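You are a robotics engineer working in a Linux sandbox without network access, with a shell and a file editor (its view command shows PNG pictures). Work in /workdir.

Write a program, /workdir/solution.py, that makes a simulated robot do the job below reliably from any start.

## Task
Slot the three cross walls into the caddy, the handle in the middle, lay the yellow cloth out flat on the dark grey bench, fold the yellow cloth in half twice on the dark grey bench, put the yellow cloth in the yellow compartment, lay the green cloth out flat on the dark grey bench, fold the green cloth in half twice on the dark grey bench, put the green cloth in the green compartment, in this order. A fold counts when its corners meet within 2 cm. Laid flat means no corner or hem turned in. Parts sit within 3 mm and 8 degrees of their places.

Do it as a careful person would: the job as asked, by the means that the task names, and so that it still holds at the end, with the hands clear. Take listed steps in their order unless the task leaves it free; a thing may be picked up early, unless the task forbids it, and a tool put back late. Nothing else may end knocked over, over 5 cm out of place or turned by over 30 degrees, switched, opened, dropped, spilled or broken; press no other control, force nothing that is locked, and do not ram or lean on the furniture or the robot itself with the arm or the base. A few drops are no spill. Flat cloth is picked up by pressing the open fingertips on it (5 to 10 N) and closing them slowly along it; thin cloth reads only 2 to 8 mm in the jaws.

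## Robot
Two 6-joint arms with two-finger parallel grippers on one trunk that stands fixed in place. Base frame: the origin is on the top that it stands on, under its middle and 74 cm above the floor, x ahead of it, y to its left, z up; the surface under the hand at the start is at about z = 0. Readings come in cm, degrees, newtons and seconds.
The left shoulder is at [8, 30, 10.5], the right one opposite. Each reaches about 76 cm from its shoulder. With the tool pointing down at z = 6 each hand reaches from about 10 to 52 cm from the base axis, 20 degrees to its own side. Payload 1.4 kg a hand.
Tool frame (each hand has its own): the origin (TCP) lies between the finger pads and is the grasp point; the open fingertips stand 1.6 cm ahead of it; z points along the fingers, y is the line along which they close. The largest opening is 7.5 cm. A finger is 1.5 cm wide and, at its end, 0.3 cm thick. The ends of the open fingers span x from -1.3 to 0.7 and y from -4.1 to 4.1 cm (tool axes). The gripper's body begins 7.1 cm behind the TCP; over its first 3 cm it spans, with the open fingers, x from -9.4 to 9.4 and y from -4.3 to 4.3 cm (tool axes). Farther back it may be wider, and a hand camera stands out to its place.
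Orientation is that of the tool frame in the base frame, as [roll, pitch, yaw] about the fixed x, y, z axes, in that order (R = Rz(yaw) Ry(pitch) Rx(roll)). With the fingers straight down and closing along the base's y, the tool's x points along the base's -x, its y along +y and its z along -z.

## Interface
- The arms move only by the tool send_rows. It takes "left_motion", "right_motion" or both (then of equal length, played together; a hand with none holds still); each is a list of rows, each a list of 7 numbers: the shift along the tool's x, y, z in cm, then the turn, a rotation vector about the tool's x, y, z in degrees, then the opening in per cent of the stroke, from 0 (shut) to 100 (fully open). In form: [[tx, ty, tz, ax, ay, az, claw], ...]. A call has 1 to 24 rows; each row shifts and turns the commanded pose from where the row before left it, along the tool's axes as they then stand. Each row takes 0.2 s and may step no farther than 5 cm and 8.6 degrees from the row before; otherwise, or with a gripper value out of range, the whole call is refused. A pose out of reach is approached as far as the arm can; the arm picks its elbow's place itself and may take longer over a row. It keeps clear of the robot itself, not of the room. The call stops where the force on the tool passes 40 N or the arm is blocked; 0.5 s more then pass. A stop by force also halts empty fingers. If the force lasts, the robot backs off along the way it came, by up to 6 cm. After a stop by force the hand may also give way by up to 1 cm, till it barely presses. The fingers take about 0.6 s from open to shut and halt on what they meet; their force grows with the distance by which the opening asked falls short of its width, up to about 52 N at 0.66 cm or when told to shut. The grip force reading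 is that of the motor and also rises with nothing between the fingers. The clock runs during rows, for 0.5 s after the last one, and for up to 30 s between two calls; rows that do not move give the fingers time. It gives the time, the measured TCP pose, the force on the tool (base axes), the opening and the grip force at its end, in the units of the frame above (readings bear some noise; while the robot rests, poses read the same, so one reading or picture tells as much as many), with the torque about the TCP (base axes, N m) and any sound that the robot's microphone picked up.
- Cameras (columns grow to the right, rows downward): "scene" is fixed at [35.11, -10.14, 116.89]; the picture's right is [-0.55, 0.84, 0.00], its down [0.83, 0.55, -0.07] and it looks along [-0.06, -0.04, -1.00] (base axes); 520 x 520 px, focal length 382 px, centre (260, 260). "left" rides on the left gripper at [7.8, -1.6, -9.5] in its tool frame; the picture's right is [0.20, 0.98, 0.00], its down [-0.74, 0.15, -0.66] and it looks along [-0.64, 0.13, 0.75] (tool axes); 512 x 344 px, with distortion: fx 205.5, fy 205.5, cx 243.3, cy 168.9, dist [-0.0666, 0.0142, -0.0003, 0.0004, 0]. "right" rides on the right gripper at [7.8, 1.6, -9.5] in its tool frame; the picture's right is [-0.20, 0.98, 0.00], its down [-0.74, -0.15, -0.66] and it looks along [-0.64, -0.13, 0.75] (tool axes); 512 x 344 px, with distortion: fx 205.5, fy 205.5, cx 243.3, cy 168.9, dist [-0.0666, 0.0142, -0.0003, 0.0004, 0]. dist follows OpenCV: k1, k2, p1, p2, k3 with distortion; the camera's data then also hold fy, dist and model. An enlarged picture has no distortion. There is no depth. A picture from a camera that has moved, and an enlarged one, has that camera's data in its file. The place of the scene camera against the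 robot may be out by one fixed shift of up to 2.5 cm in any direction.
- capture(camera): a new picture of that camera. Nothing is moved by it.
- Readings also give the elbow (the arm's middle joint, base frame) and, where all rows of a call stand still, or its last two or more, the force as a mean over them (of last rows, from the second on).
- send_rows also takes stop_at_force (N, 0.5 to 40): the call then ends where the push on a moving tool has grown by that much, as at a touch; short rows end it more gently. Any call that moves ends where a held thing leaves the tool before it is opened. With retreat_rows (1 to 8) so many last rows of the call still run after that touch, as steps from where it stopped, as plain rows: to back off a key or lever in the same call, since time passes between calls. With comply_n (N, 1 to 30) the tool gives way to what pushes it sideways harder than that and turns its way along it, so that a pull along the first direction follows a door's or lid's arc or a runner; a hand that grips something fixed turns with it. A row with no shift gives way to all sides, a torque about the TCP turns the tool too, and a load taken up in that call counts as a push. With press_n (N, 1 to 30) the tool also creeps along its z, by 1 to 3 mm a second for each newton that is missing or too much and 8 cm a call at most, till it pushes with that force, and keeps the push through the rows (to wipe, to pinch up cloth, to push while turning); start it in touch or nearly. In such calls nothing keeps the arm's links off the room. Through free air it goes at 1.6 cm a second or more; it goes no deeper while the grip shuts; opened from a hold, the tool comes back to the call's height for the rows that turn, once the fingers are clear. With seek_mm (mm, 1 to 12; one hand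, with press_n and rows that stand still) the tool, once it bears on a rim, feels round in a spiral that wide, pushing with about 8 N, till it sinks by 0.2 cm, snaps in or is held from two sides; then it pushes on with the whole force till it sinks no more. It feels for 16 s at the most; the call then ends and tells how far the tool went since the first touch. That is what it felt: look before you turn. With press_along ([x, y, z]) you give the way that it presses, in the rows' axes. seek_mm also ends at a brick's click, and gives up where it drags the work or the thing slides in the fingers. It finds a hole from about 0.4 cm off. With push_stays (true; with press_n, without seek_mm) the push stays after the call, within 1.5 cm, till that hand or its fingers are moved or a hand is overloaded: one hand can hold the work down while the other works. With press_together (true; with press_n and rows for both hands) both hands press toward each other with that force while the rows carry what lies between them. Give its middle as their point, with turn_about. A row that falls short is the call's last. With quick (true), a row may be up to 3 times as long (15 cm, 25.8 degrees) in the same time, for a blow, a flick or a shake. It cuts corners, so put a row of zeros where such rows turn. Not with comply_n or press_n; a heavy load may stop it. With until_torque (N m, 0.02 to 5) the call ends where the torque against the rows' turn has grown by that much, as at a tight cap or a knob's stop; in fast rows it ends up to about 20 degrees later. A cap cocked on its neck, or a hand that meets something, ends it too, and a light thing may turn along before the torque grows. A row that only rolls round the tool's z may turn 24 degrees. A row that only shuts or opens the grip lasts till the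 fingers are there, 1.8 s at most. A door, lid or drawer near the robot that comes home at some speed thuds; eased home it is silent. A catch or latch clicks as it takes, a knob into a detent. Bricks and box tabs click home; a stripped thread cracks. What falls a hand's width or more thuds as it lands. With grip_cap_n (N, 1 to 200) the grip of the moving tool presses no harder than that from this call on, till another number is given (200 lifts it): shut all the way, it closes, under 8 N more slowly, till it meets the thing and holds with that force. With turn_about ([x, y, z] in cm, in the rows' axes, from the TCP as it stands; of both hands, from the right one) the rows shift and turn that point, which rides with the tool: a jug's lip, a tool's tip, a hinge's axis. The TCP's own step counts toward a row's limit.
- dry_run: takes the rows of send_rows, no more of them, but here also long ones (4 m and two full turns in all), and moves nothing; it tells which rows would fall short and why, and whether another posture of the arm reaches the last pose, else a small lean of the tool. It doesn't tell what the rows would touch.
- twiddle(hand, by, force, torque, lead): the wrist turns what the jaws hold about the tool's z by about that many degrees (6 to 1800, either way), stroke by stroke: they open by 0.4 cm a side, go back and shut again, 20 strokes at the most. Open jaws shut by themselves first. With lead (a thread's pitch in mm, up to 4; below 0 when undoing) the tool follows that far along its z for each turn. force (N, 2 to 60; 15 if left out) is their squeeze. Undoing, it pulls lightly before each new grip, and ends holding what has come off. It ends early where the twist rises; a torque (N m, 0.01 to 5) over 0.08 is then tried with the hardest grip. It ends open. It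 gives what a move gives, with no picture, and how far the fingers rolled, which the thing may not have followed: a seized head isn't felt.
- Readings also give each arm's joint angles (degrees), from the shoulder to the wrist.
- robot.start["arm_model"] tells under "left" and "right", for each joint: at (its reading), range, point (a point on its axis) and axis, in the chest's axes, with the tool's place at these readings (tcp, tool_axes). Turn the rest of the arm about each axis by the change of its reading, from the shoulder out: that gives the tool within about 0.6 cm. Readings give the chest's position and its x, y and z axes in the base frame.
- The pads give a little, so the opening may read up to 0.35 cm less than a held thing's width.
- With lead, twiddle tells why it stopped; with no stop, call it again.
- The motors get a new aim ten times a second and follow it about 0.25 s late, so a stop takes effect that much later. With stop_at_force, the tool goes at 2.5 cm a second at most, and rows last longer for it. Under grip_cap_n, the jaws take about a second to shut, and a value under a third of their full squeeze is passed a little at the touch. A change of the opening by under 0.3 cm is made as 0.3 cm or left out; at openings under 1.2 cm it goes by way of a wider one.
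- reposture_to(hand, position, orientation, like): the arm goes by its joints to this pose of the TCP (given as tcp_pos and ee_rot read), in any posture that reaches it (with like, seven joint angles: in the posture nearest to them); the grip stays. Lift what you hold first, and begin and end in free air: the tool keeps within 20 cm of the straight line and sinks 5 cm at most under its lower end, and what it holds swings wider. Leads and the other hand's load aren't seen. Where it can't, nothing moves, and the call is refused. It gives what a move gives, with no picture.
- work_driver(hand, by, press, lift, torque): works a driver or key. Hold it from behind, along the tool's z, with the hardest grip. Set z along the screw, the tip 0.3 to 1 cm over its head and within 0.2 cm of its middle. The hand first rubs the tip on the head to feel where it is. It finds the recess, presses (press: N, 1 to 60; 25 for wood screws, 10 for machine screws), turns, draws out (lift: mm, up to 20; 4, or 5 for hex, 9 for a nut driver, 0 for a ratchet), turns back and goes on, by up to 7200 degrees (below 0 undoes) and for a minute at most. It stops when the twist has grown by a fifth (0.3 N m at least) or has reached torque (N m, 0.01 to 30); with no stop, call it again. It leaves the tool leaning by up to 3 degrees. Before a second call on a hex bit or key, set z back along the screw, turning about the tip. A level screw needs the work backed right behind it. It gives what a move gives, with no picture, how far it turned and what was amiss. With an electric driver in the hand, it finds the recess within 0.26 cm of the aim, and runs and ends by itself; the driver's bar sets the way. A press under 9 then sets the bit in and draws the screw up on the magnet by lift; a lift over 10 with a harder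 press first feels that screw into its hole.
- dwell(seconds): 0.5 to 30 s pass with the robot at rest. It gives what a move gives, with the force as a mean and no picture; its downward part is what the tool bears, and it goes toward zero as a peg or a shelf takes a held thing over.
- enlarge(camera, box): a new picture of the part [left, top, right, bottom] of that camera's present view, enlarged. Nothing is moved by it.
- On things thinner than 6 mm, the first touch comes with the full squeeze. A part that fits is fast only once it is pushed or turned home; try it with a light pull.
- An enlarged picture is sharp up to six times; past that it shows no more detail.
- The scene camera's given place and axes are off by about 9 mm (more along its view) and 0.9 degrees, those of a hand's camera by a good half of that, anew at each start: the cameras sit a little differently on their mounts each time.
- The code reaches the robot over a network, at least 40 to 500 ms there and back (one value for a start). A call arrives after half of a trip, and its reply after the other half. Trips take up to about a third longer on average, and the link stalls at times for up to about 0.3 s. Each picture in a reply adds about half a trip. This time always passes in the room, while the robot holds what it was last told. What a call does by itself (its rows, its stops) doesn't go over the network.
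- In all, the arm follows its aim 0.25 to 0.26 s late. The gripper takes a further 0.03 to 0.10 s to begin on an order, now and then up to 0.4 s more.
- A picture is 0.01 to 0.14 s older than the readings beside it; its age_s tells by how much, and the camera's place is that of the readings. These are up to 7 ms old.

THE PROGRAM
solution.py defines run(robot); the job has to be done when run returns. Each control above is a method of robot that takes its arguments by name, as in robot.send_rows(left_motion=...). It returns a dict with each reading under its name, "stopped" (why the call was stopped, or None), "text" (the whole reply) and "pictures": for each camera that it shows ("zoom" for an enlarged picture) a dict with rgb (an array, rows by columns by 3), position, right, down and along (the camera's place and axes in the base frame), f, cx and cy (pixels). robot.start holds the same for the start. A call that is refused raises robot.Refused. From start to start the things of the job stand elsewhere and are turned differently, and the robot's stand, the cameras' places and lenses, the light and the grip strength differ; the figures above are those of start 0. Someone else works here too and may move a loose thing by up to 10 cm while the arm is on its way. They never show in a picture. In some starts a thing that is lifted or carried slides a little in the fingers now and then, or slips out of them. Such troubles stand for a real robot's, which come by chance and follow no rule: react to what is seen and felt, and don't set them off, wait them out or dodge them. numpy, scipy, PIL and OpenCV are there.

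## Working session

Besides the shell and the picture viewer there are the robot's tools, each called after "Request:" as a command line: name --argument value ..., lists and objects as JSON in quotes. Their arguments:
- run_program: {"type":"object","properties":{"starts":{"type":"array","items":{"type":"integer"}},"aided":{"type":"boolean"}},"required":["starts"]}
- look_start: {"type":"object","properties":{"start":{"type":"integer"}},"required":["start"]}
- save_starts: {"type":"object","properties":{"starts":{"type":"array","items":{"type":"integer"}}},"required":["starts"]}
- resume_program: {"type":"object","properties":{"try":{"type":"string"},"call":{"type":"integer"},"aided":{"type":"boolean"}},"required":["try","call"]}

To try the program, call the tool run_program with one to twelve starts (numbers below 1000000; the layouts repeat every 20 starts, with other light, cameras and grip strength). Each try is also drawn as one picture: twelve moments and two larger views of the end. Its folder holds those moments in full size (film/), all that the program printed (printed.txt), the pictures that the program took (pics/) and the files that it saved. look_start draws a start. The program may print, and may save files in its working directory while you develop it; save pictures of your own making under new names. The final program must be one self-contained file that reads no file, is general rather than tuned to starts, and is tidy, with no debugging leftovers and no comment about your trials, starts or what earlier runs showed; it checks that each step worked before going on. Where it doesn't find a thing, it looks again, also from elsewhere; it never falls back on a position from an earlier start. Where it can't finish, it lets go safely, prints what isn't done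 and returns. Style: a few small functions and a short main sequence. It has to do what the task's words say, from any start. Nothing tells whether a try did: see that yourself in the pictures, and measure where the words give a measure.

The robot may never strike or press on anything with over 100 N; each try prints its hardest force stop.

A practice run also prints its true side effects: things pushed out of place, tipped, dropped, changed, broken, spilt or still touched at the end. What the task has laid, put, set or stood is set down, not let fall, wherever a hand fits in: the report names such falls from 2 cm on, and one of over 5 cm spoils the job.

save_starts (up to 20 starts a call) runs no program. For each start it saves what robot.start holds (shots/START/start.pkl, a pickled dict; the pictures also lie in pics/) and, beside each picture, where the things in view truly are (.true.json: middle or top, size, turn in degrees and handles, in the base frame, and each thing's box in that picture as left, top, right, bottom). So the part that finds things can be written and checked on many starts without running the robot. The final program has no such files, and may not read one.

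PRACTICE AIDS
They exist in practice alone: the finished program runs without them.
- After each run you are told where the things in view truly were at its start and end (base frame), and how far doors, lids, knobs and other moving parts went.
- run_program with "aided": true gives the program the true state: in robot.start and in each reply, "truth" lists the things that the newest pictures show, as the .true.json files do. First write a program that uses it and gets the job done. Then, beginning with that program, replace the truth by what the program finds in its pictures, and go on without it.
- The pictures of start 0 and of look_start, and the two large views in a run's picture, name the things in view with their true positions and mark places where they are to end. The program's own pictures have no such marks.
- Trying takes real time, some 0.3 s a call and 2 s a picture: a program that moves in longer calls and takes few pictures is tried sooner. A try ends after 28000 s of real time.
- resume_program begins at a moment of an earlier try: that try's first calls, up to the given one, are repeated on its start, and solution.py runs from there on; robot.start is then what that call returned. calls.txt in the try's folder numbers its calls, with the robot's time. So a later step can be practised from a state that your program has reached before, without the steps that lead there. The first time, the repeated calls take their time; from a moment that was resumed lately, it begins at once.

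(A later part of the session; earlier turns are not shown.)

```bash
cd /workdir && cat src/a_head.py src/b_arm.py src/i_main.py src/z_dev.py
```

```text
"""Slot the cross walls into the caddy, then fold both cloths twice and put each in its compartment.

Lengths are in cm and angles in degrees, in the robot's base frame.
"""
import contextlib
import copy
import itertools

import cv2
import numpy as np
from scipy import ndimage, optimize
from scipy.spatial.transform import Rotation

X, Y, UP = np.eye(3)


class Trouble(Exception):
    """A step that cannot be done or did not work."""


class Stopped(Trouble):
    """A move that the robot cut short."""


class Lost(Trouble):
    """A thing that is not where it was thought to be."""


class Slipped(Stopped):
    """A held thing left the fingers."""


def unit(v):
    return np.asarray(v, float) / max(np.linalg.norm(v), 1e-9)


def heading(deg):
    return np.array([np.cos(np.radians(deg)), np.sin(np.radians(deg)), 0.])


def bearing(v):
    return np.degrees(np.arctan2(v[1], v[0]))


def wrap(deg, period=360):
    return (deg + period / 2) % period - period / 2


def at(p, z=0.):
    return np.array([p[0], p[1], z], float)


def dist(p, q):
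    return float(np.hypot(p[0] - q[0], p[1] - q[1]))


def turn(vector):
    return Rotation.from_rotvec(vector, degrees=True).as_matrix()


def turn_of(matrix):
    return Rotation.from_matrix(matrix).as_rotvec(degrees=True)


def tool(yaw, lean=0.):
    """Tool axes with the fingers leaning by `lean` toward `yaw`, the camera behind them."""
    c, s = np.cos(np.radians(lean)), np.sin(np.radians(lean))
    ahead = heading(yaw)
    return np.column_stack([-c * ahead - s * UP, np.cross(UP, ahead), s * ahead - c * UP])


ORIGIN = np.zeros(3), np.eye(3)


def carried(pose, start, end):
    """Where a pose (point, axes) gets to when it rides along from pose `start` to pose `end`."""
    twist = end[1] @ start[1].T
    return end[0] + twist @ (pose[0] - start[0]), twist @ pose[1]


def raised(pose, by):
    return pose[0] + by * UP, pose[1]


class Placed:
    """Something with an `origin` and `axes`."""

    @property
    def pose(self):
        return self.origin, self.axes

    def placed(self, origin, axes):
        other = copy.copy(self)
        other.origin, other.axes = np.array(origin, float), axes
        return other

    def carried(self, start, end):
        return self.placed(*carried(self.pose, start, end))


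# ---------------------------------------------------------------- arms

LINKS = np.array([26.4, 25.22, 7.4])
SHOULDER, HAND, HAND_OFFSET, TIP, STROKE, ELBOW_BEND = 2., 16.63, 4.4, 1.6, 7.5, 13.77
JOINT_LOW = np.array([-145, -88, ELBOW_BEND, -88, -88, -118])
JOINT_HIGH = np.array([145, 118, 175, 88, 88, 118])
GIVE = np.array([.41, .41, .41, 3.3, 3.3, 3.3])  # degrees that a joint yields to 1 N cm per degree
SAG = np.array([[0, 0, 0], [.13, .08, .03], [0, .06, .02], [0, 0, .25], [0, 0, 0], [0, 0, 0]])


def link_angles(q):
    return np.radians([q[1], q[1] + q[2] - ELBOW_BEND, q[1] + q[2] + q[3]])


def forward(base, q):
    """The fingertip point and tool axes at these joint angles."""
    angles = link_angles(q)
    wrist = base + (SHOULDER + LINKS @ np.sin(angles)) * heading(q[0]) + LINKS @ np.cos(angles) * UP
    axes = turn(q[0] * UP) @ Rotation.from_euler('YXZ', [q[1] + q[2] + q[3], -q[4], q[5]], degrees=True).as_matrix()
    return wrist + axes @ [HAND_OFFSET, 0, HAND + TIP], axes


def inverse(base, tip, axes):
    """The joint angles for a pose; a point too far away gives a straight elbow."""
    upper, fore, link = LINKS
    z, wrist = axes[:, 2], tip - axes @ [HAND_OFFSET, 0, HAND + TIP] - base
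    out = unit(at(wrist))
    pitch = np.arctan2(z @ out, z[2]) % (2 * np.pi)
    a, b = wrist @ out - SHOULDER - link * np.sin(pitch), wrist[2] - link * np.cos(pitch)
    elbow = np.arccos(np.clip((a * a + b * b - upper ** 2 - fore ** 2) / (2 * upper * fore), -1, 1))
    shoulder = np.arctan2(a, b) - np.arctan2(fore * np.sin(elbow), upper + fore * np.cos(elbow))
    x = np.cos(pitch) * out - np.sin(pitch) * UP
    q = np.degrees([np.arctan2(out[1], out[0]), shoulder, elbow, pitch - shoulder - elbow,
                    np.arcsin(z[1] * out[0] - z[0] * out[1]), np.arctan2(-axes[:, 1] @ x, axes[:, 0] @ x)])
    return q + [0, 0, ELBOW_BEND, -ELBOW_BEND, 0, 0]


def trailing(q, side):
    """How far each joint stays behind its command: by its load, and by its friction in the way it turns."""
    reach = LINKS @ np.sin(link_angles(q))
    return (np.array([.12 * side, -.13 - .006 * reach, -.04, 0, .007 * q[4], .14 * side]),
            np.array([.33, .1 + .029 * reach, .92, .95, .95, .82]))


class Arm:
    """One arm. A pose is (fingertip point, tool axes) as it truly is, once `error` has been measured."""

    def __init__(self, robot, name):
        self.robot, self.name, self.reply = robot, name, robot.start
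        self.side = 1 if name == 'left' else -1
        self.base = np.array([6., 30. * self.side, 10.5])
        self.error = np.zeros(15)  # joint offsets, shift of the base, shift and turn of the camera
        self.opening, self.push = self.width, 0.  # push: the force with which it is to bear down
        self.eye = View(robot.start['pictures'][name]).carried(self.reading, ORIGIN)
        self.anchor()

    def read(self, what):
        return np.array(self.reply[f'{self.name}_{what}'])

    @property
    def width(self):
        return float(self.read('gripper_width'))

    @property
    def reading(self):
        axes = Rotation.from_euler('xyz', self.read('ee_rot'), degrees=True).as_matrix()
        return self.read('tcp_pos') + TIP * axes[:, 2], axes

    @property
    def pose(self):
        return self.true(self.reading)

    def true(self, reading):
        q = inverse(self.base, *reading)
        return forward(self.base + self.error[6:9], q + self.error[:6] + SAG @ np.sin(link_angles(q)))

    def joints(self, tip, axes):
        """What the joints read at a true pose."""
        q = inverse(self.base + self.error[6:9], tip, axes)
        return q - self.error[:6] - SAG @ np.sin(link_angles(q))

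    def margin(self, tip, axes):
        """Degrees left to the nearest joint limit."""
        q = self.joints(tip, axes)
        return min((q - JOINT_LOW).min(), (JOINT_HIGH - q).min(), q[2] - ELBOW_BEND - 10)

    def anchor(self):
        """Make the commanded pose a known one: the present pose."""
        tip, axes = self.command = self.reading
        self.aim, self.lead, self.push = self.pose, np.zeros(6), 0.
        try:
            self.reply = self.robot.reposture_to(
                hand=self.name, position=(tip - TIP * axes[:, 2]).tolist(),
                orientation=Rotation.from_matrix(axes).as_euler('xyz', degrees=True).tolist())
        except self.robot.Refused:
            pass

    def attitude(self, tip, axes):
        """The tool's lean outward, lean sideways and roll, as seen from the arm's base."""
        local = turn([0, -180, 0]) @ turn(-bearing(tip - self.base) * UP) @ axes
        return Rotation.from_matrix(local).as_euler('YXZ', degrees=True) * [-1, 1, 1]

    def reaching(self, tip, attitude):
        """The pose with this attitude, leant farther out and rolled back where the joints need it."""
        out, side, roll = attitude
        while out < 80:
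            axes = turn(bearing(tip - self.base) * UP) @ Rotation.from_euler(
                'YXZ', [180 - out, side, roll], degrees=True).as_matrix()
            q = self.joints(tip, axes)
            if abs(q[5]) > JOINT_HIGH[5] - 2 and abs(roll) > 1:
                roll -= np.sign(roll)
            elif q[3] > JOINT_HIGH[3] - 2 or q[2] < ELBOW_BEND + 12:
                out += .5
            elif self.margin(tip, axes) > 1.9:
                return tip, axes
            else:
                break
        raise Trouble(f'the {self.name} hand cannot reach {tip.round(1)}')

    def between(self, start, end, count):
        """Poses and openings along the straight line between two stops."""
        a, b = self.attitude(*start[:2]), self.attitude(*end[:2])
        return [(*self.reaching(start[0] + t * (end[0] - start[0]), a + t * (b - a)), start[2] + t * (end[2] - start[2]))
                for t in np.arange(1, count + 1) / count]

    def row(self, q):
        """The row that takes the commanded pose to these joint readings."""
        (p, a), (r, b) = self.command, forward(self.base, np.clip(q, JOINT_LOW + .5, JOINT_HIGH - .5))
        self.command = r, b
        shift = a.T @ (r - TIP * b[:, 2] - p + TIP * a[:, 2])
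        return [*shift.round(5).tolist(), *turn_of(a.T @ b).round(5).tolist(), float(np.clip(100 * self.opening / STROKE, 0, 100))]

    def rows(self, poses):
        """Rows through the poses; each joint is led by its dead band in the way it turns."""
        rows, last = [], self.joints(*self.aim)
        for tip, axes, self.opening in poses:
            q = self.joints(tip, axes)
            load, band = trailing(q, self.side)
            self.lead = self.lead + np.clip(np.clip(self.lead + 8 * (q - last), -band, band) - self.lead, -1, 1)
            rise = np.array([forward(self.base, q + step)[0][2] - forward(self.base, q - step)[0][2] for step in np.eye(6) / 2])
            rows.append(self.row(q + load + self.lead - self.push * GIVE * rise))
            last, self.aim = q, (tip, axes)
        return rows

    def move(self, *stops, **how):
        drive({self: stops}, **how)

    def route(self, tip, axes, height, opening=None):
        """Stops that lead up to `height`, round the arm's base and down to the pose."""
        start = self.aim[0]
        ends = np.array([[dist(p, self.base), bearing(p - self.base), *self.attitude(p, a)]
                         for p, a in (self.aim, (tip, axes))])
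        stops = [(at(start, max(start[2], height)),)]
        for t in np.linspace(0, 1, max(4, int(np.ptp(ends[:, 1]) / 20)))[1:]:
            radius, angle, *attitude = ends[0] + t * (ends[1] - ends[0])
            z = max(height, start[2] + t * (tip[2] - start[2]))
            stops.append((*self.reaching(at(self.base + radius * heading(angle), z), attitude), opening))
        return stops + [(tip, axes)]


def send(rows, grip_cap_n=200, **options):
    """Play rows for one arm or both; a stop leaves the commanded pose unknown, so it is set anew."""
    arms = list(rows)
    for i in range(0, len(rows[arms[0]]), 24):
        reply = arms[0].robot.send_rows(**{a.name + '_motion': rows[a][i:i + 24] for a in arms}, grip_cap_n=grip_cap_n, **options)
        for arm in arms:
            arm.reply = reply
        if reply['stopped'] or 'out of reach' in reply['text']:
            arrived = not reply['stopped'] and all(len(rows[a]) <= i + 24 and np.linalg.norm(a.pose[0] - a.aim[0]) < 1.5 for a in arms)
            for arm in arms:
                arm.opening = rows[arm][-1 if arrived else i][6] * STROKE / 100
                arm.anchor()
            if arrived:
                return
            why = str(reply['stopped'] or 'a pose was out of reach')
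            raise (Slipped if 'left the tool' in why else Stopped)(why)


def drive(plans, step=3.4, spin=6., grip=2.5, **options):
    """Move arms together through stops (tip, axes, opening); None keeps what was before."""
    paths = {arm: [(*arm.aim, arm.opening)] for arm in plans}
    for stops in itertools.zip_longest(*plans.values(), fillvalue=()):
        ends = {arm: tuple(old if new is None else new for old, new in zip(paths[arm][-1], (*stop, None, None, None)))
                for arm, stop in zip(plans, stops)}
        count = 1
        while True:
            legs = {arm: arm.between(paths[arm][-1], ends[arm], count) for arm in plans}
            need = max(max(np.linalg.norm(b[0] - a[0]) / step, np.linalg.norm(turn_of(a[1].T @ b[1])) / spin,
                           abs(b[2] - a[2]) / grip)
                       for arm in plans for a, b in zip(paths[arm][-1:] + legs[arm], legs[arm]))
            if need <= 1.001 or count > 150:
                break
            count = int(np.ceil(count * need - .001))
        for arm in plans:
            paths[arm] += legs[arm]
    send({arm: arm.rows(paths[arm][1:]) for arm in plans}, **options)


def settle(*arms, within=.15, tries=3):
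    """Work the arms, in free air, up to the poses they were aimed at."""
    for _ in range(tries):
        rows = {}
        for arm in arms:
            off, twist = arm.aim[0] - arm.pose[0], turn_of(arm.aim[1] @ arm.pose[1].T)
            if np.linalg.norm(off) < within and np.linalg.norm(twist) < 4 * within:
                continue
            goal, now, start = arm.joints(*arm.aim), arm.joints(*arm.pose), inverse(arm.base, *arm.command)
            load, band = trailing(goal, arm.side)
            lag, way = start - now - load, np.sign(goal - now)
            arm.lead = np.where(abs(goal - now) > .12, way * np.clip(way * lag, band, 2.2 * band), .5 * lag)
            rows[arm] = [arm.row(start + t * (goal + load + arm.lead - start)) for t in (.5, 1, 1)]
        if not rows:
            return
        send(rows)


# ---------------------------------------------------------------- the job


def fold_cloth(cell, colour):
    """Lay a cloth flat and fold it twice; after a fold that failed it is laid flat anew. Gives its outline."""
    for _ in range(4):
        try:
            stage(cell, colour, 'flat')  # dev
            patch = lay_flat(cell, colour)
            stage(cell, colour, 'once', p=patch)  # dev
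            strip = fold_once(cell, colour, patch)
            stage(cell, colour, 'twice', p=strip)  # dev
            return fold_twice(cell, colour, strip)
        except (Lost, Stopped):
            note('RETRY fold', repr(sys.exc_info()[1]))  # dev
            cell.let_go()
    raise Trouble(f'the {colour} cloth could not be folded')


def stow_cloth(cell, colour):
    put_in(cell, colour, fold_cloth(cell, colour))


STEPS = [('measure the arms and cameras', survey),
         ('find the walls', Cell.find_rest),
         ('slot the handle wall', slot_wall, 0),
         ('slot the far end wall', slot_wall, 1),
         ('slot the near end wall', slot_wall, -1),
         ('move the wall rest aside', park_rest),
         ('fold and put away the yellow cloth', stow_cloth, 'yellow'),
         ('fold and put away the green cloth', stow_cloth, 'green'),
         ('put the wall rest back', return_rest),
         ('draw the hands clear', Cell.stand_aside)]


def run(robot):
    cell = Cell(robot)
    DEV['cell'] = cell  # dev
    for done, (_, step, *what) in enumerate(STEPS):
        try:
            step(cell, *what)
        except Exception as trouble:
            note('TROUBLE', traceback.format_exc())  # dev
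            print(f'Gave up: {trouble}. Not done:', ', '.join(name for name, *_ in STEPS[done:]))
            cell.let_go()
            return
    mark(cell, 'end')  # dev
    print('All done.')
import sys, time, pickle, builtins, traceback
np.set_printoptions(precision=2, suppress=True, linewidth=200)
T0=time.time(); DEV={'n':0,'truth':{},'t':0,'calls':0}
def note(*a): builtins.print(*a,file=open('log.txt','a'))
def A(*v): return np.array(v,float)
class Spy:
    def __init__(s,robot): s.r=robot; s.start=robot.start; s.Refused=robot.Refused; s.see(robot.start)
    def see(s,r):
        if r.get('truth') is not None and r.get('pictures'):
            DEV['truth']=r['truth']
            for t in r['truth']:
                if t['name'] in ('cloth caddy','wall rest'):
                    now=np.r_[t['centre'][:2],t['yaw']]; old=DEV.setdefault(t['name'],now)
                    if dist(now,old)>.45 or abs(wrap(now[2]-old[2]))>1.5: note('   SHIFT',t['name'],old,now,'call',DEV['calls']); DEV[t['name']]=now
        DEV['t']=r.get('t',DEV['t'])
    def __getattr__(s,k):
        def f(**kw):
            DEV['calls']+=1
            r=getattr(s.r,k)(**kw); s.see(r)
            if r.get('stopped'): note('   STOP',DEV['calls'],str(r['stopped'])[:150])
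            if 'out of reach' in r.get('text',''): note('   TEXT',DEV['calls'],[l[:500] for l in r['text'].split('\n') if 'reach' in l])
            return r
        return f
def log(a,what=''):
    p,R=a.pose
    note(f"  {what} {a.name[0]} t={DEV['t']} c={DEV['calls']} real={time.time()-T0:.0f} tip={p} d={p-a.aim[0]} dR={turn_of(R@a.aim[1].T).round(1)} F={a.read('wrist_force')} w={a.width}")
def things(name): return [t for t in DEV['truth'] if t['name']==name]
def true_wall(cell,goal):
    W=things('end wall')+things('handle wall'); C=things('cloth caddy')
    if not W or not C: return None
    w=min(W,key=lambda t:dist(t['centre'],goal.origin)); c=C[0]; R=turn(wrap(c['yaw']-90,180)*UP)
    d=(A(*w['centre'])-at(c['centre']))@R; d[0]=wrap(d[0],PITCH); d[2]-=.5+w['size'][2]/2
    return f"{d} yaw {wrap(w['yaw']-c['yaw'],180):.0f} tilt {w['tilt']} z {w['foot_top_z']} caddy {c['centre'][:2]} {c['yaw']}"
def keep_image(im,tag=''):
    DEV['n']+=1; cv2.imwrite(f"k{DEV['n']:03d}_{DEV['calls']}{tag}.jpg",np.ascontiguousarray(im[...,::-1]))
def keep(v,bodies,others=()):
    im=v.rgb.copy()
    for b in bodies:
        for u in outline(v,b,list(others),.4)[1]:
            x,y=u.round().astype(int); im[y,x]=(255,0,255)
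    keep_image(im)
def safe(f,*a,**k):
    try: return f(*a,**k)
    except Trouble as e: note('   TROUBLE',e)
def true_cloth(cell,colour,patch=None):
    T=things(colour+' cloth'); C=things('cloth caddy') or [DEV.get('cad')]
    if not T: return 'unseen'
    c=DEV['cad']=C[0]; t=T[0]
    P=np.array([carried((A(*p),np.eye(3)),(at(c['centre']),turn(wrap(c['yaw']-90,180)*UP)),cell.caddy.pose)[0] for p in t['own_corners']])
    D=sorted(np.linalg.norm(a-b) for a,b in itertools.combinations(P,2))
    s=f"TRUE open {t['lies_open']} top {t['top_z']} d {A(*D).round(1)} corners {' '.join(str(p.round(1)) for p in P)}"
    if patch is not None and D[0]>20: s+=f" err {A(*[min(dist(p,q) for p in P) for q in patch.corners]).round(1)}"
    return s
PAR={}
def keep_patch(v,patch,marks=None):
    DEV['view']=v; g=ground_grid(patch.origin-22,patch.origin+22,.11)[::-1,::-1]; im=v.sample(g)
    if marks is None and patch.size.max()<18: cv2.imwrite(f"p{DEV['n']+1:03d}.png",v.sample(patch.origin+ground_grid((-10,-10),(10,10),.07,.5)@patch.axes.T)[...,::-1])
    for c in patch.corners if marks is None else marks: cv2.circle(im,tuple(int(x) for x in ((g[0,0]-c)[1::-1]/.11)),3,(255,0,255),1)
    keep_image(im,'c' if marks is None else 'n')
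class _P(pickle.Pickler):
    def persistent_id(s,o):
        if isinstance(o,type) and globals().get(o.__name__) is o: return o.__name__
        if isinstance(o,Spy): return 'ROBOT'
def _new(c): return c.__new__(c)
class _P2(_P):
    def reducer_override(s,o):
        if not isinstance(o,type) and globals().get(type(o).__name__) is type(o): return (object.__new__,(type(o),),o.__dict__)
        return NotImplemented
def mark(cell,name,**extra):
    note(f"## {name} call {DEV['calls']+DEV.get('base',0)} t={DEV['t']}")
    with open(f'cp_{name}.pkl','wb') as f: _P2(f).dump((cell,extra,DEV['calls']+DEV.get('base',0),DEV.get('cad')))
def restore(robot,run,name):
    spy=Spy(robot)
    class U(pickle.Unpickler):
        def persistent_load(s,k): return spy if k=='ROBOT' else globals()[k]
    import glob
    cell,extra,DEV['base'],DEV['cad']=U(open(f'/workdir/runs/{run}/cp_{name}.pkl','rb')).load()
    for a in cell.arms: a.__dict__.setdefault('push',0.)
    DEV["cell"]=cell; return cell,extra
def true_corners(cell,colour):
    T=things(colour+' cloth'); C=things('cloth caddy') or [DEV.get('cad')]
    if not T: return None
    c=DEV['cad']=C[0]
    return np.array([carried((A(*p),np.eye(3)),(at(c['centre']),turn(wrap(c['yaw']-90,180)*UP)),cell.caddy.pose)[0] for p in T[0]['own_corners']])
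def zoom(arm,tag):
    p=arm.pose[0]; keep_image(look(arm,np.array([p+A(x,y,z) for x in (-7,7) for y in (-4,4) for z in (-3,3)])).rgb,tag)
def tr(tag,arms=(),close=False):
    import json
    frame=DEV['F']
    cell=DEV['cell']; colour=DEV['colour']
    for a in arms:
        if close and len(arms)>1: zoom(a,tag[:2]+a.name[0])
        else: keep_image(look(a).rgb,tag[:2]+a.name[0])
    if not things(colour+' cloth') or (not arms and tag in ('ironed',)): cell.overhead()
    P=true_corners(cell,colour)
    if P is None: return note('  ',tag,'unseen')
    T=turn(frame[1]*UP); P=(P-at(frame[0]))@T
    D=sorted(np.linalg.norm(a-b) for a,b in itertools.combinations(P,2))
    note(f"   {tag:8s} w {A(*[a.width for a in cell.arms])} d {A(*D).round(1)} P {' '.join(str(p.round(1)) for p in P)}")
    d=dict(tag=tag,stage=DEV.get('stage'),colour=colour,par=dict(PAR),n=DEV['n'],P=P,tips=[(a.pose[0]-at(frame[0]))@T for a in cell.arms],w=[a.width for a in cell.arms],top=things(colour+' cloth')[0]['top_z'])
    open('rec.jsonl','a').write(json.dumps(d,default=lambda o:np.round(o,2).tolist())+'\n')
def resume(robot,runs):
    import glob,re
    t=robot.start['t']; c=[]
    for r in runs:
        for f in glob.glob(f'/workdir/runs/{r}_start*/log.txt'):
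            for m in re.finditer(r'^## (\S+) call (\d+) t=(\S+)',open(f).read(),re.M): c.append((abs(float(m[3])-t),f.split('/')[-2],m[1]))
    _,run,name=min(c); note('resumed',run,name,t,_)
    cell,extra=restore(robot,run,name); DEV['colour']='green' if 'green' in name else 'yellow'
    return cell,extra,run,name
CHOICES={}
def stage(cell,colour,name,**extra):
    DEV['colour'],DEV['stage'],DEV['cap']=colour,name,200; PAR.clear()
    PAR.update({k:v[DEV['rng'].integers(len(v))] for k,v in CHOICES.get(name,{}).items()}); note('PAR',name,PAR)
    mark(cell,colour+'_'+name,**extra)
main=run
def run(robot):
    DEV['rng']=np.random.default_rng(int(robot.start['pictures']['scene']['rgb'].astype(int).sum()))
    main(Spy(robot))
```

```bash
cd /workdir && cp -r src old/src19 && cat an27.py && grep -h -B6 -A8 "down l" runs/08[34]_start*/log.txt | grep -E "down l" | cut -c1-200; cat src/f_cell.py
```

```text
import re,glob,sys,json,numpy as np
np.set_printoptions(precision=1,suppress=True,linewidth=250,sign=' ',floatmode='fixed')
for r in sys.argv[1:]:
  for f in sorted(glob.glob(f'runs/{r}_start*/rec.jsonl')):
    R=[json.loads(l) for l in open(f)]; L=open(f.replace('rec.jsonl','log.txt')).read()
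    pushes=re.findall(r'pushed r .*? d=\[(.*?)\] dR=\[(.*?)\] F=\[(.*?)\]',L); downs=re.findall(r'down l .*? d=\[(.*?)\] dR=\[(.*?)\] F=\[(.*?)\]',L); k=0
    for i,x in enumerate(R):
        if x['stage']=='in' and x['tag']=='before':
            b,u,p,d=R[i:i+4]; D=lambda y:max(np.linalg.norm(np.subtract(a,c)) for a in y['P'] for c in y['P'])
            t=[y for y in R[:i] if y['tag']=='done' and y['stage']=='twice'][-1]
            v=lambda s:np.array(s.split(),float)
            print(f"{f[14:17]}{x['colour'][0]} moved {(np.mean(u['P'],0)-np.mean(b['P'],0))[:2]} grip {(np.mean(p['P'],0)-np.mean(u['P'],0))[0]:.1f} back {np.min(b['P'],0)[0]:.1f} w {p['w'][0]:.2f} d {v(pushes[k][0])} F {v(pushes[k][2])} left z {v(downs[k][0])[2]:.2f} F {v(downs[k][2])[2]} D {D(t):.1f} {D(b):.1f} {D(p):.1f} {D(d):.1f}"); k+=1
  down l t=586.0 c=332 real=949 tip=[ 30.7  -18.68   1.67] d=[-0.05  0.08  0.11] dR=[ 0.1 -0.1  0.2] F=[-0.7  2.2  6.5] w=3.19
  down l t=966.3 c=525 real=1574 tip=[ 30.59 -18.72   1.68] d=[-0.14  0.1   0.13] dR=[ 0.  -0.1 -0.1] F=[-0.3 -0.1  5.8] w=3.17
  down l t=462.8 c=265 real=847 tip=[ 30.16 -18.27   1.74] d=[0.01 0.1  0.18] dR=[-0.3 -0.6 -0.3] F=[-0.1  0.8  6.2] w=3.22
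  down l t=801.0 c=447 real=1437 tip=[ 31.7  -18.43   1.69] d=[0.05 0.09 0.13] dR=[-0.1 -0.7 -0.2] F=[0.5 0.7 6.2] w=3.18
  down l t=509.6 c=287 real=865 tip=[ 29.71 -18.05   1.73] d=[-0.19  0.07  0.17] dR=[0.4 0.1 0.2] F=[-0.3  1.5  6.7] w=3.18
  down l t=900.2 c=492 real=1541 tip=[ 28.9  -17.97   1.78] d=[-0.13  0.1   0.22] dR=[-0.4 -0.3 -0.1] F=[-0.2  1.1  6.5] w=3.22
  down l t=534.0 c=277 real=913 tip=[ 29.42 -17.83   1.62] d=[0.02 0.06 0.06] dR=[ 0.  -0.4 -0.1] F=[-0.5  0.5  4.9] w=3.19
  down l t=896.8 c=452 real=1528 tip=[ 29.29 -17.93   1.65] d=[-0.03  0.08  0.1 ] dR=[-0.2  0.  -0.3] F=[0.1 0.7 5.8] w=3.15
  down l t=517.0 c=310 real=864 tip=[ 29.58 -17.43   1.44] d=[-0.08  0.13 -0.12] dR=[0.3 0.2 0.1] F=[ 0.8 -0.3  6.1] w=3.17
  down l t=863.2 c=494 real=1463 tip=[ 29.7  -16.72   1.41] d=[-0.04  0.15 -0.14] dR=[0.3 0.5 0.2] F=[-0.2  0.7  6. ] w=3.19
  down l t=618.9 c=293 real=983 tip=[ 30.42 -17.46   1.39] d=[ 0.03  0.15 -0.16] dR=[0.4 0.2 0.3] F=[0.7 1.3 6. ] w=3.18
  down l t=1075.4 c=497 real=1687 tip=[ 30.74 -17.6    1.38] d=[ 0.15  0.21 -0.17] dR=[0.4 0.1 0.4] F=[-0.6  1.9  6.2] w=3.18
  down l t=543.1 c=274 real=851 tip=[ 30.72 -18.59   4.43] d=[ 0.84 -0.68  2.88] dR=[-2.7 -3.1  1.1] F=[-0.2  0.   1.5] w=3.17
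  down l t=619.9 c=314 real=941 tip=[ 29.93 -17.44   1.72] d=[ 0.02 -0.02  0.17] dR=[-0.3 -0.6 -0.3] F=[0.4 1.3 6.1] w=3.28
  down l t=1026.4 c=510 real=1589 tip=[ 29.58 -17.32   1.68] d=[0.14 0.14 0.12] dR=[ 0.1 -0.2  0.1] F=[-0.1  1.1  6. ] w=3.2
  down l t=659.7 c=413 real=1044 tip=[ 30.74 -18.14   1.94] d=[-0.01  0.16  0.38] dR=[-0.  -0.5  0. ] F=[0.  1.6 6.7] w=3.21
  down l t=1027.7 c=611 real=1648 tip=[ 31.21 -18.33   1.91] d=[ 0.02 -0.02  0.35] dR=[-0.1 -0.4  0. ] F=[-0.7  0.5  5.4] w=3.15
  down l t=548.2 c=300 real=901 tip=[ 31.51 -19.4    4.4 ] d=[ 0.81 -0.96  2.84] dR=[-3.8 -2.6  1.1] F=[ 1.2 -0.5  2.1] w=3.18
  down l t=595.7 c=328 real=951 tip=[ 30.49 -16.24   1.47] d=[-0.11  0.17 -0.08] dR=[0.1 0.3 0.2] F=[-0.3 -1.4  4.3] w=3.26
  down l t=1071.4 c=574 real=1752 tip=[ 31.18 -19.56   4.14] d=[ 1.08 -0.75  2.59] dR=[-3.  -2.7  1.4] F=[-0.1  0.8  1.5] w=3.18
  down l t=1119.3 c=602 real=1811 tip=[ 30.47 -16.58   1.43] d=[-0.06  0.19 -0.12] dR=[ 0.1 -0.2 -0.1] F=[-0.3  0.4  5.3] w=3.26
  down l t=471.8 c=278 real=803 tip=[ 30.68 -18.4    1.47] d=[-0.03  0.12 -0.09] dR=[ 0.2 -0.1 -0. ] F=[-1.   1.7  5.2] w=3.15
  down l t=859.2 c=482 real=1482 tip=[ 30.84 -18.25   1.5 ] d=[ 0.04  0.16 -0.05] dR=[ 0.4 -0.1  0.1] F=[-1.   0.1  5.9] w=3.22
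  down l t=470.5 c=267 real=821 tip=[ 30.71 -18.22   1.77] d=[-0.13  0.14  0.22] dR=[-0.2 -0.2 -0.3] F=[1.1 1.  5.9] w=3.23
  down l t=823.4 c=458 real=1416 tip=[ 30.47 -18.09   1.72] d=[0.12 0.08 0.16] dR=[-0.5 -0.8 -0.3] F=[0.2 1.4 6.8] w=3.18
  down l t=516.8 c=294 real=895 tip=[ 30.74 -18.01   1.99] d=[-0.07  0.    0.43] dR=[-0.5  0.  -0.4] F=[-0.7  0.4  5.4] w=3.15
  down l t=892.1 c=488 real=1540 tip=[ 30.08 -17.63   2.02] d=[-0.12 -0.12  0.46] dR=[-0.3 -0.3 -0.3] F=[1.  1.7 7. ] w=3.16
  down l t=507.1 c=288 real=962 tip=[ 31.54 -17.14   1.63] d=[0.08 0.   0.07] dR=[ 0.  -0.2  0. ] F=[0.1 0.5 6.3] w=3.15
  down l t=578.0 c=328 real=1088 tip=[ 30.25 -17.23   1.74] d=[-0.1  -0.09  0.18] dR=[-0.5 -0.3 -0.2] F=[-0.1  1.4  5.8] w=3.3
  down l t=648.9 c=369 real=1193 tip=[ 30.86 -16.94   1.71] d=[-0.03  0.12  0.15] dR=[ 0.1 -0.2  0.2] F=[-1.   1.4  4.2] w=3.28
  down l t=449.4 c=263 real=852 tip=[ 30.05 -18.12   1.71] d=[0.05 0.09 0.16] dR=[-0.1 -0.7 -0.2] F=[ 0.8 -0.7  5.9] w=3.15
  down l t=569.4 c=336 real=1076 tip=[ 30.57 -16.89   1.7 ] d=[-0.   -0.03  0.14] dR=[-0.1 -0.3 -0. ] F=[-0.2  0.5  4.6] w=3.18
  down l t=548.4 c=304 real=1007 tip=[ 31.88 -18.5    4.51] d=[ 0.86 -0.68  2.96] dR=[-2.9 -3.6  0.9] F=[0.1 0.5 1.1] w=3.23
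  down l t=619.8 c=343 real=1124 tip=[ 29.99 -17.25   1.7 ] d=[-0.06  0.11  0.14] dR=[-0.4 -0.3 -0.6] F=[0.6 0.7 5.1] w=3.31
  down l t=549.7 c=322 real=1065 tip=[ 30.07 -17.78   1.42] d=[-0.15  0.24 -0.13] dR=[0.3 0.2 0.1] F=[-1.   1.6  5.6] w=3.19
  down l t=621.5 c=295 real=1090 tip=[ 30.46 -17.78   1.41] d=[-0.14  0.23 -0.15] dR=[ 0.2  0.2 -0. ] F=[-0.3  0.9  5.1] w=3.18
  down l t=581.7 c=292 real=990 tip=[ 29.22 -18.08   1.68] d=[ 0.12 -0.04  0.12] dR=[ 0.1 -0.4  0.2] F=[-0.1  2.1  6.6] w=3.2
  down l t=525.1 c=311 real=908 tip=[ 30.64 -18.23   1.89] d=[ 0.   -0.01  0.34] dR=[-0.4 -0.   0.1] F=[0.9 0.6 6. ] w=3.16
  down l t=508.5 c=285 real=966 tip=[ 30.32 -17.34   1.4 ] d=[-0.04  0.2  -0.15] dR=[ 0.1 -0.1  0.3] F=[0.3 0.7 5.4] w=3.18
  down l t=537.2 c=335 real=985 tip=[ 30.67 -18.16   1.49] d=[ 0.17  0.06 -0.07] dR=[-0.  -0.8  0.1] F=[-0.5  0.   6. ] w=3.22
  down l t=463.4 c=280 real=808 tip=[ 30.43 -18.21   1.73] d=[-0.02  0.05  0.18] dR=[-0.2 -0.5 -0. ] F=[-0.4  1.5  4.6] w=3.2
  down l t=512.9 c=295 real=930 tip=[ 29.88 -17.42   1.98] d=[ 0.   -0.05  0.42] dR=[-0.5 -0.2 -0.3] F=[0.6 0.1 5.9] w=3.13


class Cell:
    """The robot and what it knows of the things on the bench."""

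    def __init__(self, robot):
        self.robot = robot
        self.arms = self.left, self.right = Arm(robot, 'left'), Arm(robot, 'right')
        self.scene = self.given = View(robot.start['pictures']['scene'])
        self.caddy = self.watched = None  # watched: the caddy as the left camera sees it
        self.rest = self.home = None  # home: the rest where it was first found
        self.waiting, self.slotted = list(PLACES), []  # the walls in the rest and in the caddy

    def overhead(self, points=None):
        """A new picture from the scene camera, enlarged round the points."""
        view = capture(self.robot, 'scene') if points is None else enlarge(self.robot, 'scene', self.scene, points)
        return view.carried(self.given.pose, self.scene.pose)

    def stand_aside(self, right=-85., left=-5., radius=25.):
        """Draw the hands in toward these bearings from their bases: together, or else one after the other."""
        poses = {arm: arm.reaching(at(arm.base + radius * heading(angle), 14), (5, 0, 0))
                 for arm, angle in zip(self.arms, (left, right)) if angle is not None}
        try:
            drive({arm: arm.route(*pose, 13) for arm, pose in poses.items()})
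        except Stopped:
            for arm, pose in poses.items():
                arm.move(*arm.route(*pose, 13))

    def slot(self, index, flip=0):
        """The wall for a slot (-1, 0 or 1) at its place."""
        wall = END_WALL if index else HANDLE_WALL
        return wall.placed(self.caddy.point(index * PITCH, 0, .5), self.caddy.axes @ turn((90 + flip) * UP))

    def screens(self):
        """What may hide a thing from a camera."""
        return [hand_of(arm) for arm in self.arms] + [self.slot(index) for index in self.slotted]

    def locate(self, view, body, others=(), shift=1., turn_by=2.5):
        """The thing on the bench where this picture shows it."""
        found, share = fit(view, body, on_bench(body, shift, turn_by, .25, .4), [*self.screens(), *others])
        note(f'   locate share {share:.2f} moved {found.origin - body.origin} {turn_of(found.axes @ body.axes.T)}')  # dev
        keep(view, [found], self.screens() + list(others))  # dev
        if share < SEEN:
            raise Lost('a part is not where it was')
        return found

    def search(self, what, spot):
        """What `spot` finds in a scene picture, with the arms out of the way here or there."""
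        for right, left in ((-65, -5), (-100, 30), (10, -5)):
            self.stand_aside(right, left)
            found = spot(self.overhead())
            if found is not None:
                return found
        raise Trouble(f'{what} was not found')

    def find_caddy(self):
        rough = self.search('the caddy', spot_caddy)
        self.caddy = upright(self.locate(self.overhead(rough.corners()), rough, turn_by=4))

    def find_rest(self):
        around = bearing(self.rest.axes[:, 0]) if self.rest else 0.
        self.rest = self.search('the wall rest', lambda view: spot_rest(view, self.caddy, self.waiting, around))
        self.home = self.home or self.rest

    def persist(self, step, *what):
        """Do a step; if it fails, lift the hands, look anew where things are and try again."""
        for _ in range(2):
            try:
                return step(self, *what)
            except (Trouble, self.robot.Refused):
                note('RETRY', step.__name__, repr(sys.exc_info()[1]))  # dev
                self.lift_hands()
                self.find_caddy()
                self.find_rest()
        return step(self, *what)

    def let_go(self):
        """Set down what the hands still hold, open them and lift them."""
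        for arm in self.arms:
            arm.anchor()
            if arm.opening == 0 and arm.width > HELD:
                with contextlib.suppress(Trouble, self.robot.Refused):
                    arm.move((at(arm.aim[0], 1.5),), step=1, stop_at_force=10)
            with contextlib.suppress(Trouble, self.robot.Refused):
                arm.move((None, None, max(arm.opening, 3)), grip=1)
        self.lift_hands()

    def lift_hands(self):
        for arm in self.arms:
            arm.anchor()
            with contextlib.suppress(Trouble, self.robot.Refused):
                arm.move((at(arm.aim[0], max(arm.aim[0][2], 12)),), step=1.5)


def survey(cell):
    """Measure, on the caddy, how far the arms and the cameras are off."""
    for attempt in range(3):
        rough = (attempt == 0 and spot_caddy(cell.scene)) or cell.search('the caddy', spot_caddy)
        rough, _ = fit(cell.overhead() if attempt else cell.scene, rough, on_bench(rough, 1.5, 3, 2, .6))
        seen, share = fit(cell.overhead(rough.corners()), rough, on_bench(rough, .4, 1, 1.5, .6))
        sightings = []
        for toward, lean in ((115, 15), (80, 40), (40, 10)):
            drive({arm: arm.route(*viewpoint(arm, seen.edges(6)[0], lambda way: -abs(wrap(bearing(way) + arm.side * toward)) / 60,
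                                             [lean]), 13) for arm in cell.arms})
            sightings += [Sighting(arm, capture(cell.robot, arm.name), upright(seen)) for arm in cell.arms]
        cell.caddy, misfits = solve_errors(cell.arms, sightings, upright(seen))
        note(f'survey share {share:.2f} {A(*[s.share for s in sightings])} misfits {A(*misfits)} caddy {cell.caddy.origin} {turn_of(cell.caddy.axes)[2]:.2f}')  # dev
        for arm in cell.arms:
            arm.aim = arm.pose
            note(f'   {arm.name} {arm.error}')  # dev
        if share > SEEN and sorted(misfits)[-2] < 4:
            cell.scene = cell.scene.carried(seen.pose, cell.caddy.pose)
            return
    raise Trouble('the cameras do not agree on the caddy')
```

```bash
cd /workdir && for f in $(grep -l "down l.*2\.[5-9][0-9]\] dR" runs/08[34]_start*/log.txt); do echo $f; grep -B9 -A3 "down l.*2\.[5-9][0-9]\] dR" $f | cut -c1-330; done; sed -n 262,277p runs/083_start190/calls.txt | cut -c1-400
```

```text
runs/083_start190/log.txt
  level 0.01 push 8.0 r t=476.4 c=247 real=729 tip=[ 32.53 -18.25   0.06] d=[ 0.03 -0.01 -0.04] dR=[ 0.3 -0.1 -0.1] F=[-1.7  0.   8.5] w=7.5
  swivelled 92 r t=485.2 c=249 real=756 tip=[ 30.07 -24.81   0.23] d=[0.07 0.56 0.13] dR=[ 1.6 -0.  -0.6] F=[ 3.1  1.9 10.8] w=7.49
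  see yellow at [ 30.5 -25. ] 0.0 size [14.4 14.6] area 195 bow [-0.04  0.27] sides [14.1  13.4  13.95 13.4 ] fill [0.32 0.32 0.3  0.29] TRUE open 0.27 top 2.2 d [0.8 0.9 0.9 1.1 1.1 1.2] corners [ 24.2 -32.2   0.2] [ 23.9 -31.5   0.7] [ 24.6 -31.4   1. ] [ 24.8 -31.3   0.1]
  touch r t=507.1 c=259 real=779 tip=[ 30.49 -24.98   0.24] d=[-0.01  0.02  0.14] dR=[ 0.2  0.1 -0.2] F=[-0.5  0.7  3. ] w=7.5
  level 0.29 push 8.0 r t=508.7 c=260 real=785 tip=[ 30.46 -25.02   0.13] d=[-0.04 -0.02  0.03] dR=[ 0.1  0.1 -0.2] F=[ 0.2  1.1 10.5] w=7.49
  level -0.13 push 8.0 r t=509.7 c=261 real=788 tip=[ 30.43 -24.89   0.08] d=[-0.07  0.11  0.01] dR=[0.4 0.  0.1] F=[-1.8 -2.5  9.5] w=7.5
  level -0.08 push 8.0 r t=510.7 c=262 real=791 tip=[ 30.47 -25.02   0.09] d=[-0.03 -0.02  0.05] dR=[-0.1  0.  -0.1] F=[ 0.1  0.1 10.1] w=7.5
  swivelled 90 r t=519.0 c=264 real=824 tip=[ 29.74 -25.17   0.18] d=[-0.26  0.2   0.14] dR=[ 1.   0.4 -1. ] F=[ 3.3  1.2 11.2] w=7.5
  see yellow at [ 30.21 -25.29] 93.6 size [14.26 14.63] area 193 bow [0.   0.09] sides [13.78 13.48 13.83 13.47] fill [0.29 0.31 0.31 0.3 ] TRUE open 0.27 top 2.3 d [0.7 0.8 0.9 1.  1.1 1.1] corners [ 38.1 -31.4   0.2] [ 37.5 -31.6   0.7] [ 37.4 -31.    1. ] [ 37.2 -30.8   0.1]
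  down l t=543.1 c=274 real=851 tip=[ 30.72 -18.59   4.43] d=[ 0.84 -0.68  2.88] dR=[-2.7 -3.1  1.1] F=[-0.2  0.   1.5] w=3.17
   before   w [3.17 7.5 ] d [0.7 0.8 0.9 1.  1.1 1.1] P [-6.6 -7.5  0.2] [-6.8 -6.9  0.7] [-6.2 -6.8  1. ] [-6.  -6.6  0.1]
  pushed r t=558.1 c=279 real=870 tip=[ 30.11 -21.36   0.29] d=[ 0.17 -2.53 -0.01] dR=[-5.2 -0.2 -3.2] F=[-3.2 -6.4  5.9] w=7.49
   under    w [3.17 7.49] d [0.7 0.8 0.8 1.  1.  1. ] P [-5.2 -7.   0.2] [-5.4 -6.3  0.7] [-4.7 -6.4  0.9] [-4.6 -6.2  0.1]
runs/083_start192/log.txt
  level 0.28 push 8.0 r t=496.4 c=275 real=807 tip=[ 30.49 -25.3    0.15] d=[-0.19  0.03  0.05] dR=[ 0.1  0.  -0. ] F=[-0.9  0.  10.3] w=7.47
  level 0.01 push 8.0 r t=497.2 c=276 real=810 tip=[ 30.49 -25.3    0.11] d=[-0.19  0.02  0.04] dR=[0.5 0.  0.1] F=[-1.2 -1.1  9. ] w=7.47
  swivelled 85 r t=504.6 c=278 real=841 tip=[ 30.17 -24.1    0.34] d=[0.17 1.36 0.27] dR=[ 3.8 -0.7 -0.8] F=[ 2.7  2.  11.6] w=7.47
  see yellow at [ 30.57 -26.09] 71.6 size [14.68 15.  ] area 194 bow [-0.03  0.17] sides [13.91 12.85 13.07 14.08] fill [0.32 0.38 0.29 0.3 ] TRUE open 0.28 top 2.1 d [0.5 1.  1.3 2.4 3.1 3.2] corners [ 35.3 -35.    0.1] [ 34.8 -35.1   0.1] [ 34.9 -32.5   1.9] [ 35.5 -34.    0.1]
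  touch r t=525.5 c=288 real=871 tip=[ 30.36 -26.1    0.3 ] d=[-0.21 -0.01  0.2 ] dR=[ 0.  -0.1 -0. ] F=[0.6 0.2 2.4] w=7.47
  level 0.32 push 8.0 r t=526.9 c=289 real=874 tip=[ 30.35 -26.14   0.17] d=[-0.22 -0.05  0.07] dR=[-0.2 -0.1 -0. ] F=[ 0.   1.8 10.8] w=7.47
  level -0.01 push 8.0 r t=527.8 c=290 real=877 tip=[ 30.34 -26.01   0.15] d=[-0.23  0.08  0.08] dR=[ 0.4 -0.3  0.2] F=[-2.3 -0.8  9.7] w=7.47
  swivelled 19 r t=530.1 c=291 real=884 tip=[ 30.43 -25.68   0.22] d=[ 0.43 -0.22  0.15] dR=[ 0.1 -1.4 -0.8] F=[ 3.  -1.4  8. ] w=7.44
  see yellow at [ 30.6 -25.8] 90.0 size [15.  14.6] area 193 bow [0.19 0.33] sides [13.42 13.72 12.11 14.06] fill [0.31 0.35 0.29 0.32] TRUE open 0.27 top 2.1 d [0.5 1.  1.3 2.3 3.  3. ] corners [ 38.2 -33.    0.1] [ 37.7 -33.2   0.1] [ 37.2 -30.8   1.9] [ 38.1 -32.    0.1]
  down l t=548.2 c=300 real=901 tip=[ 31.51 -19.4    4.4 ] d=[ 0.81 -0.96  2.84] dR=[-3.8 -2.6  1.1] F=[ 1.2 -0.5  2.1] w=3.18
   before   w [3.18 7.47] d [0.5 1.  1.3 2.3 3.  3. ] P [-7.2 -7.6  0.1] [-7.4 -7.1  0.1] [-5.  -6.6  1.9] [-6.2 -7.5  0.1]
  pushed r t=561.6 c=305 real=917 tip=[ 30.36 -21.58   0.34] d=[-0.34 -2.23  0.04] dR=[-4.   0.4 -2.9] F=[-3.4 -7.5  4.9] w=7.47
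   under    w [3.18 7.47] d [0.5 1.1 1.4 2.3 3.  3.1] P [-5.3 -6.9  0.1] [-5.5 -6.4  0.1] [-3.  -6.   1.9] [-4.2 -6.7  0.1]
--
  see green at [ 30.83 -26.5 ] 69.1 size [14.29 14.66] area 181 bow [ 0.2  -0.07] sides [14.01 11.82 13.79 13.64] fill [0.31 0.29 0.27 0.31] TRUE open 0.26 top 3.5 d [1.  1.7 2.3 2.7 4.  4.1] corners [ 35.3 -35.2   0.2] [ 34.5 -35.6   0.6] [ 34.4 -31.7   2. ] [ 35.2 -33.5   0.1]
  touch r t=1046.0 c=559 real=1711 tip=[ 30.66 -26.45   0.32] d=[-0.17  0.04  0.22] dR=[0.1 0.1 0.1] F=[ 0.4 -1.1  2.2] w=7.47
  level 0.34 push 8.0 r t=1047.5 c=560 real=1714 tip=[ 30.65 -26.52   0.16] d=[-0.18 -0.02  0.06] dR=[-0.1  0.1  0.1] F=[ 0.8  0.5 11.1] w=7.47
  level 0.25 push 8.0 r t=1048.3 c=561 real=1716 tip=[ 30.66 -26.52   0.14] d=[-0.17 -0.02  0.07] dR=[ 0.3 -0.3  0. ] F=[-1.9  0.8 10.3] w=7.47
  level -0.29 push 8.0 r t=1049.3 c=562 real=1719 tip=[ 30.66 -26.49   0.16] d=[-0.17  0.01  0.12] dR=[0.9 0.1 0.1] F=[-3.3 -1.9  8. ] w=7.47
  level -0.18 push 8.0 r t=1050.1 c=563 real=1722 tip=[ 30.69 -26.63   0.18] d=[-0.14 -0.13  0.17] dR=[ 0.4  0.4 -0.2] F=[0.3 0.2 9. ] w=7.47
  level -0.04 push 8.0 r t=1051.0 c=564 real=1726 tip=[ 30.69 -26.59   0.17] d=[-0.14 -0.09  0.19] dR=[0.2 0.2 0. ] F=[2.3 0.5 9.6] w=7.47
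  swivelled 22 r t=1053.5 c=565 real=1734 tip=[ 30.2  -25.79   0.19] d=[ 0.2  -0.33  0.21] dR=[ 0.1 -0.9 -0.6] F=[ 3.9 -1.1  9.1] w=7.47
  see green at [ 30.49 -25.99] 91.9 size [14.24 14.43] area 181 bow [ 0.04 -0.13] sides [13.77 11.68 13.67 13.38] fill [0.3  0.32 0.31 0.32] TRUE open 0.25 top 2.4 d [0.8 1.7 2.2 2.7 4.  4.1] corners [ 37.8 -32.3   0.3] [ 37.3 -32.9   0.6] [ 35.6 -29.4   2. ] [ 37.  -30.8   0.1]
  down l t=1071.4 c=574 real=1752 tip=[ 31.18 -19.56   4.14] d=[ 1.08 -0.75  2.59] dR=[-3.  -2.7  1.4] F=[-0.1  0.8  1.5] w=3.18
   before   w [3.18 7.47] d [0.8 1.7 2.2 2.7 4.  4.1] P [-6.5 -7.1  0.3] [-7.1 -6.5  0.6] [-3.6 -5.   2. ] [-5.  -6.4  0.1]
  pushed r t=1085.0 c=579 real=1771 tip=[ 29.91 -22.03   0.32] d=[-0.22 -2.31  0.02] dR=[-4.2  0.3 -2.7] F=[-1.6 -7.4  6.2] w=7.47
   under    w [3.18 7.47] d [1.  1.6 2.3 2.7 3.9 4.1] P [-4.5 -6.6  0.2] [-5.2 -6.   0.6] [-1.6 -4.8  2. ] [-3.  -6.   0.1]
runs/084_start187/log.txt
  see yellow at [ 30.24 -25.23] -171.5 size [15.25 14.46] area 200 bow [ 0.16 -0.05] sides [13.41 13.57 12.74 14.58] fill [0.32 0.34 0.32 0.33] TRUE open 0.29 top 2.2 d [0.7 1.  1.5 1.7 1.7 2. ] corners [ 35.3 -17.3   0.2] [ 36.9 -17.8   0.6] [ 35.2 -17.9   0.6] [ 35.3 -18.8   0.1]
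  touch r t=515.5 c=288 real=931 tip=[ 30.06 -25.29   0.32] d=[-0.18 -0.06  0.22] dR=[-0.1  0.1 -0.4] F=[ 0.8 -0.2  5. ] w=7.49
  level -0.36 push 8.0 r t=517.1 c=289 real=936 tip=[ 30.01 -25.24   0.18] d=[-0.23 -0.02  0.08] dR=[ 0.3  0.3 -0.5] F=[ 1.1  1.8 12.7] w=7.49
  level 0.33 push 8.0 r t=518.1 c=290 real=940 tip=[ 30.05 -25.3    0.15] d=[-0.18 -0.08  0.08] dR=[ 0.2 -0.3 -0.5] F=[-4.4  0.2 11.1] w=7.49
  level 0.18 push 8.0 r t=519.0 c=291 real=943 tip=[ 30.03 -25.2    0.21] d=[-0.21  0.02  0.17] dR=[ 0.1  0.1 -0.3] F=[ 0.5  1.7 11.3] w=7.49
  level -0.28 push 8.0 r t=520.0 c=292 real=947 tip=[ 30.02 -25.21   0.22] d=[-0.22  0.02  0.21] dR=[ 0.2  0.4 -0.3] F=[ 2.4  1.2 10.9] w=7.49
  level -0.22 push 8.0 r t=521.0 c=293 real=951 tip=[ 30.05 -25.3    0.23] d=[-0.19 -0.08  0.25] dR=[ 0.2  0.1 -0.5] F=[-0.5  1.6 10.6] w=7.49
  swivelled -99 r t=529.5 c=295 real=981 tip=[ 30.75 -25.59   0.23] d=[ 0.75 -0.18  0.25] dR=[-0.2 -2.   1.1] F=[ 4.2  1.9 10.8] w=7.49
  see yellow at [ 30.48 -25.2 ] -273.0 size [15.24 14.38] area 198 bow [0.11 0.06] sides [13.15 13.74 12.77 14.58] fill [0.33 0.31 0.31 0.32] TRUE open 0.29 top 2.2 d [0.8 1.  1.5 1.6 1.8 2.1] corners [ 37.5 -31.8   0.2] [ 36.7 -33.3   0.7] [ 36.9 -31.7   0.7] [ 36.1 -31.4   0.1]
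  down l t=548.4 c=304 real=1007 tip=[ 31.88 -18.5    4.51] d=[ 0.86 -0.68  2.96] dR=[-2.9 -3.6  0.9] F=[0.1 0.5 1.1] w=3.23
   before   w [3.23 7.49] d [0.8 1.  1.5 1.6 1.8 2.1] P [-6.2 -7.4  0.2] [-7.7 -6.7  0.7] [-6.1 -6.8  0.7] [-5.9 -6.   0.1]
  pushed r t=562.3 c=309 real=1038 tip=[ 30.62 -22.09   0.26] d=[-0.34 -3.36 -0.04] dR=[-6.8  0.5 -4.4] F=[ -1.9 -10.    6.3] w=7.49
   under    w [3.23 7.49] d [0.7 1.1 1.5 1.6 1.7 2.1] P [-5.6 -6.8  0.2] [-7.1 -5.9  0.7] [-5.4 -6.2  0.7] [-5.2 -5.3  0.1]
262 510.7 s send_rows
263 516.4 s send_rows
264 519.0 s send_rows
265 520.7 s send_rows
266 522.1 s send_rows
267 527.9 s send_rows
268 531.3 s send_rows
269 531.6 s enlarge
270 537.0 s send_rows
271 538.4 s send_rows
272 539.9 s send_rows
273 541.5 s send_rows
274 543.1 s send_rows
275 548.9 s send_rows
276 552.1 s send_rows
277 553.5 s send_rows
```

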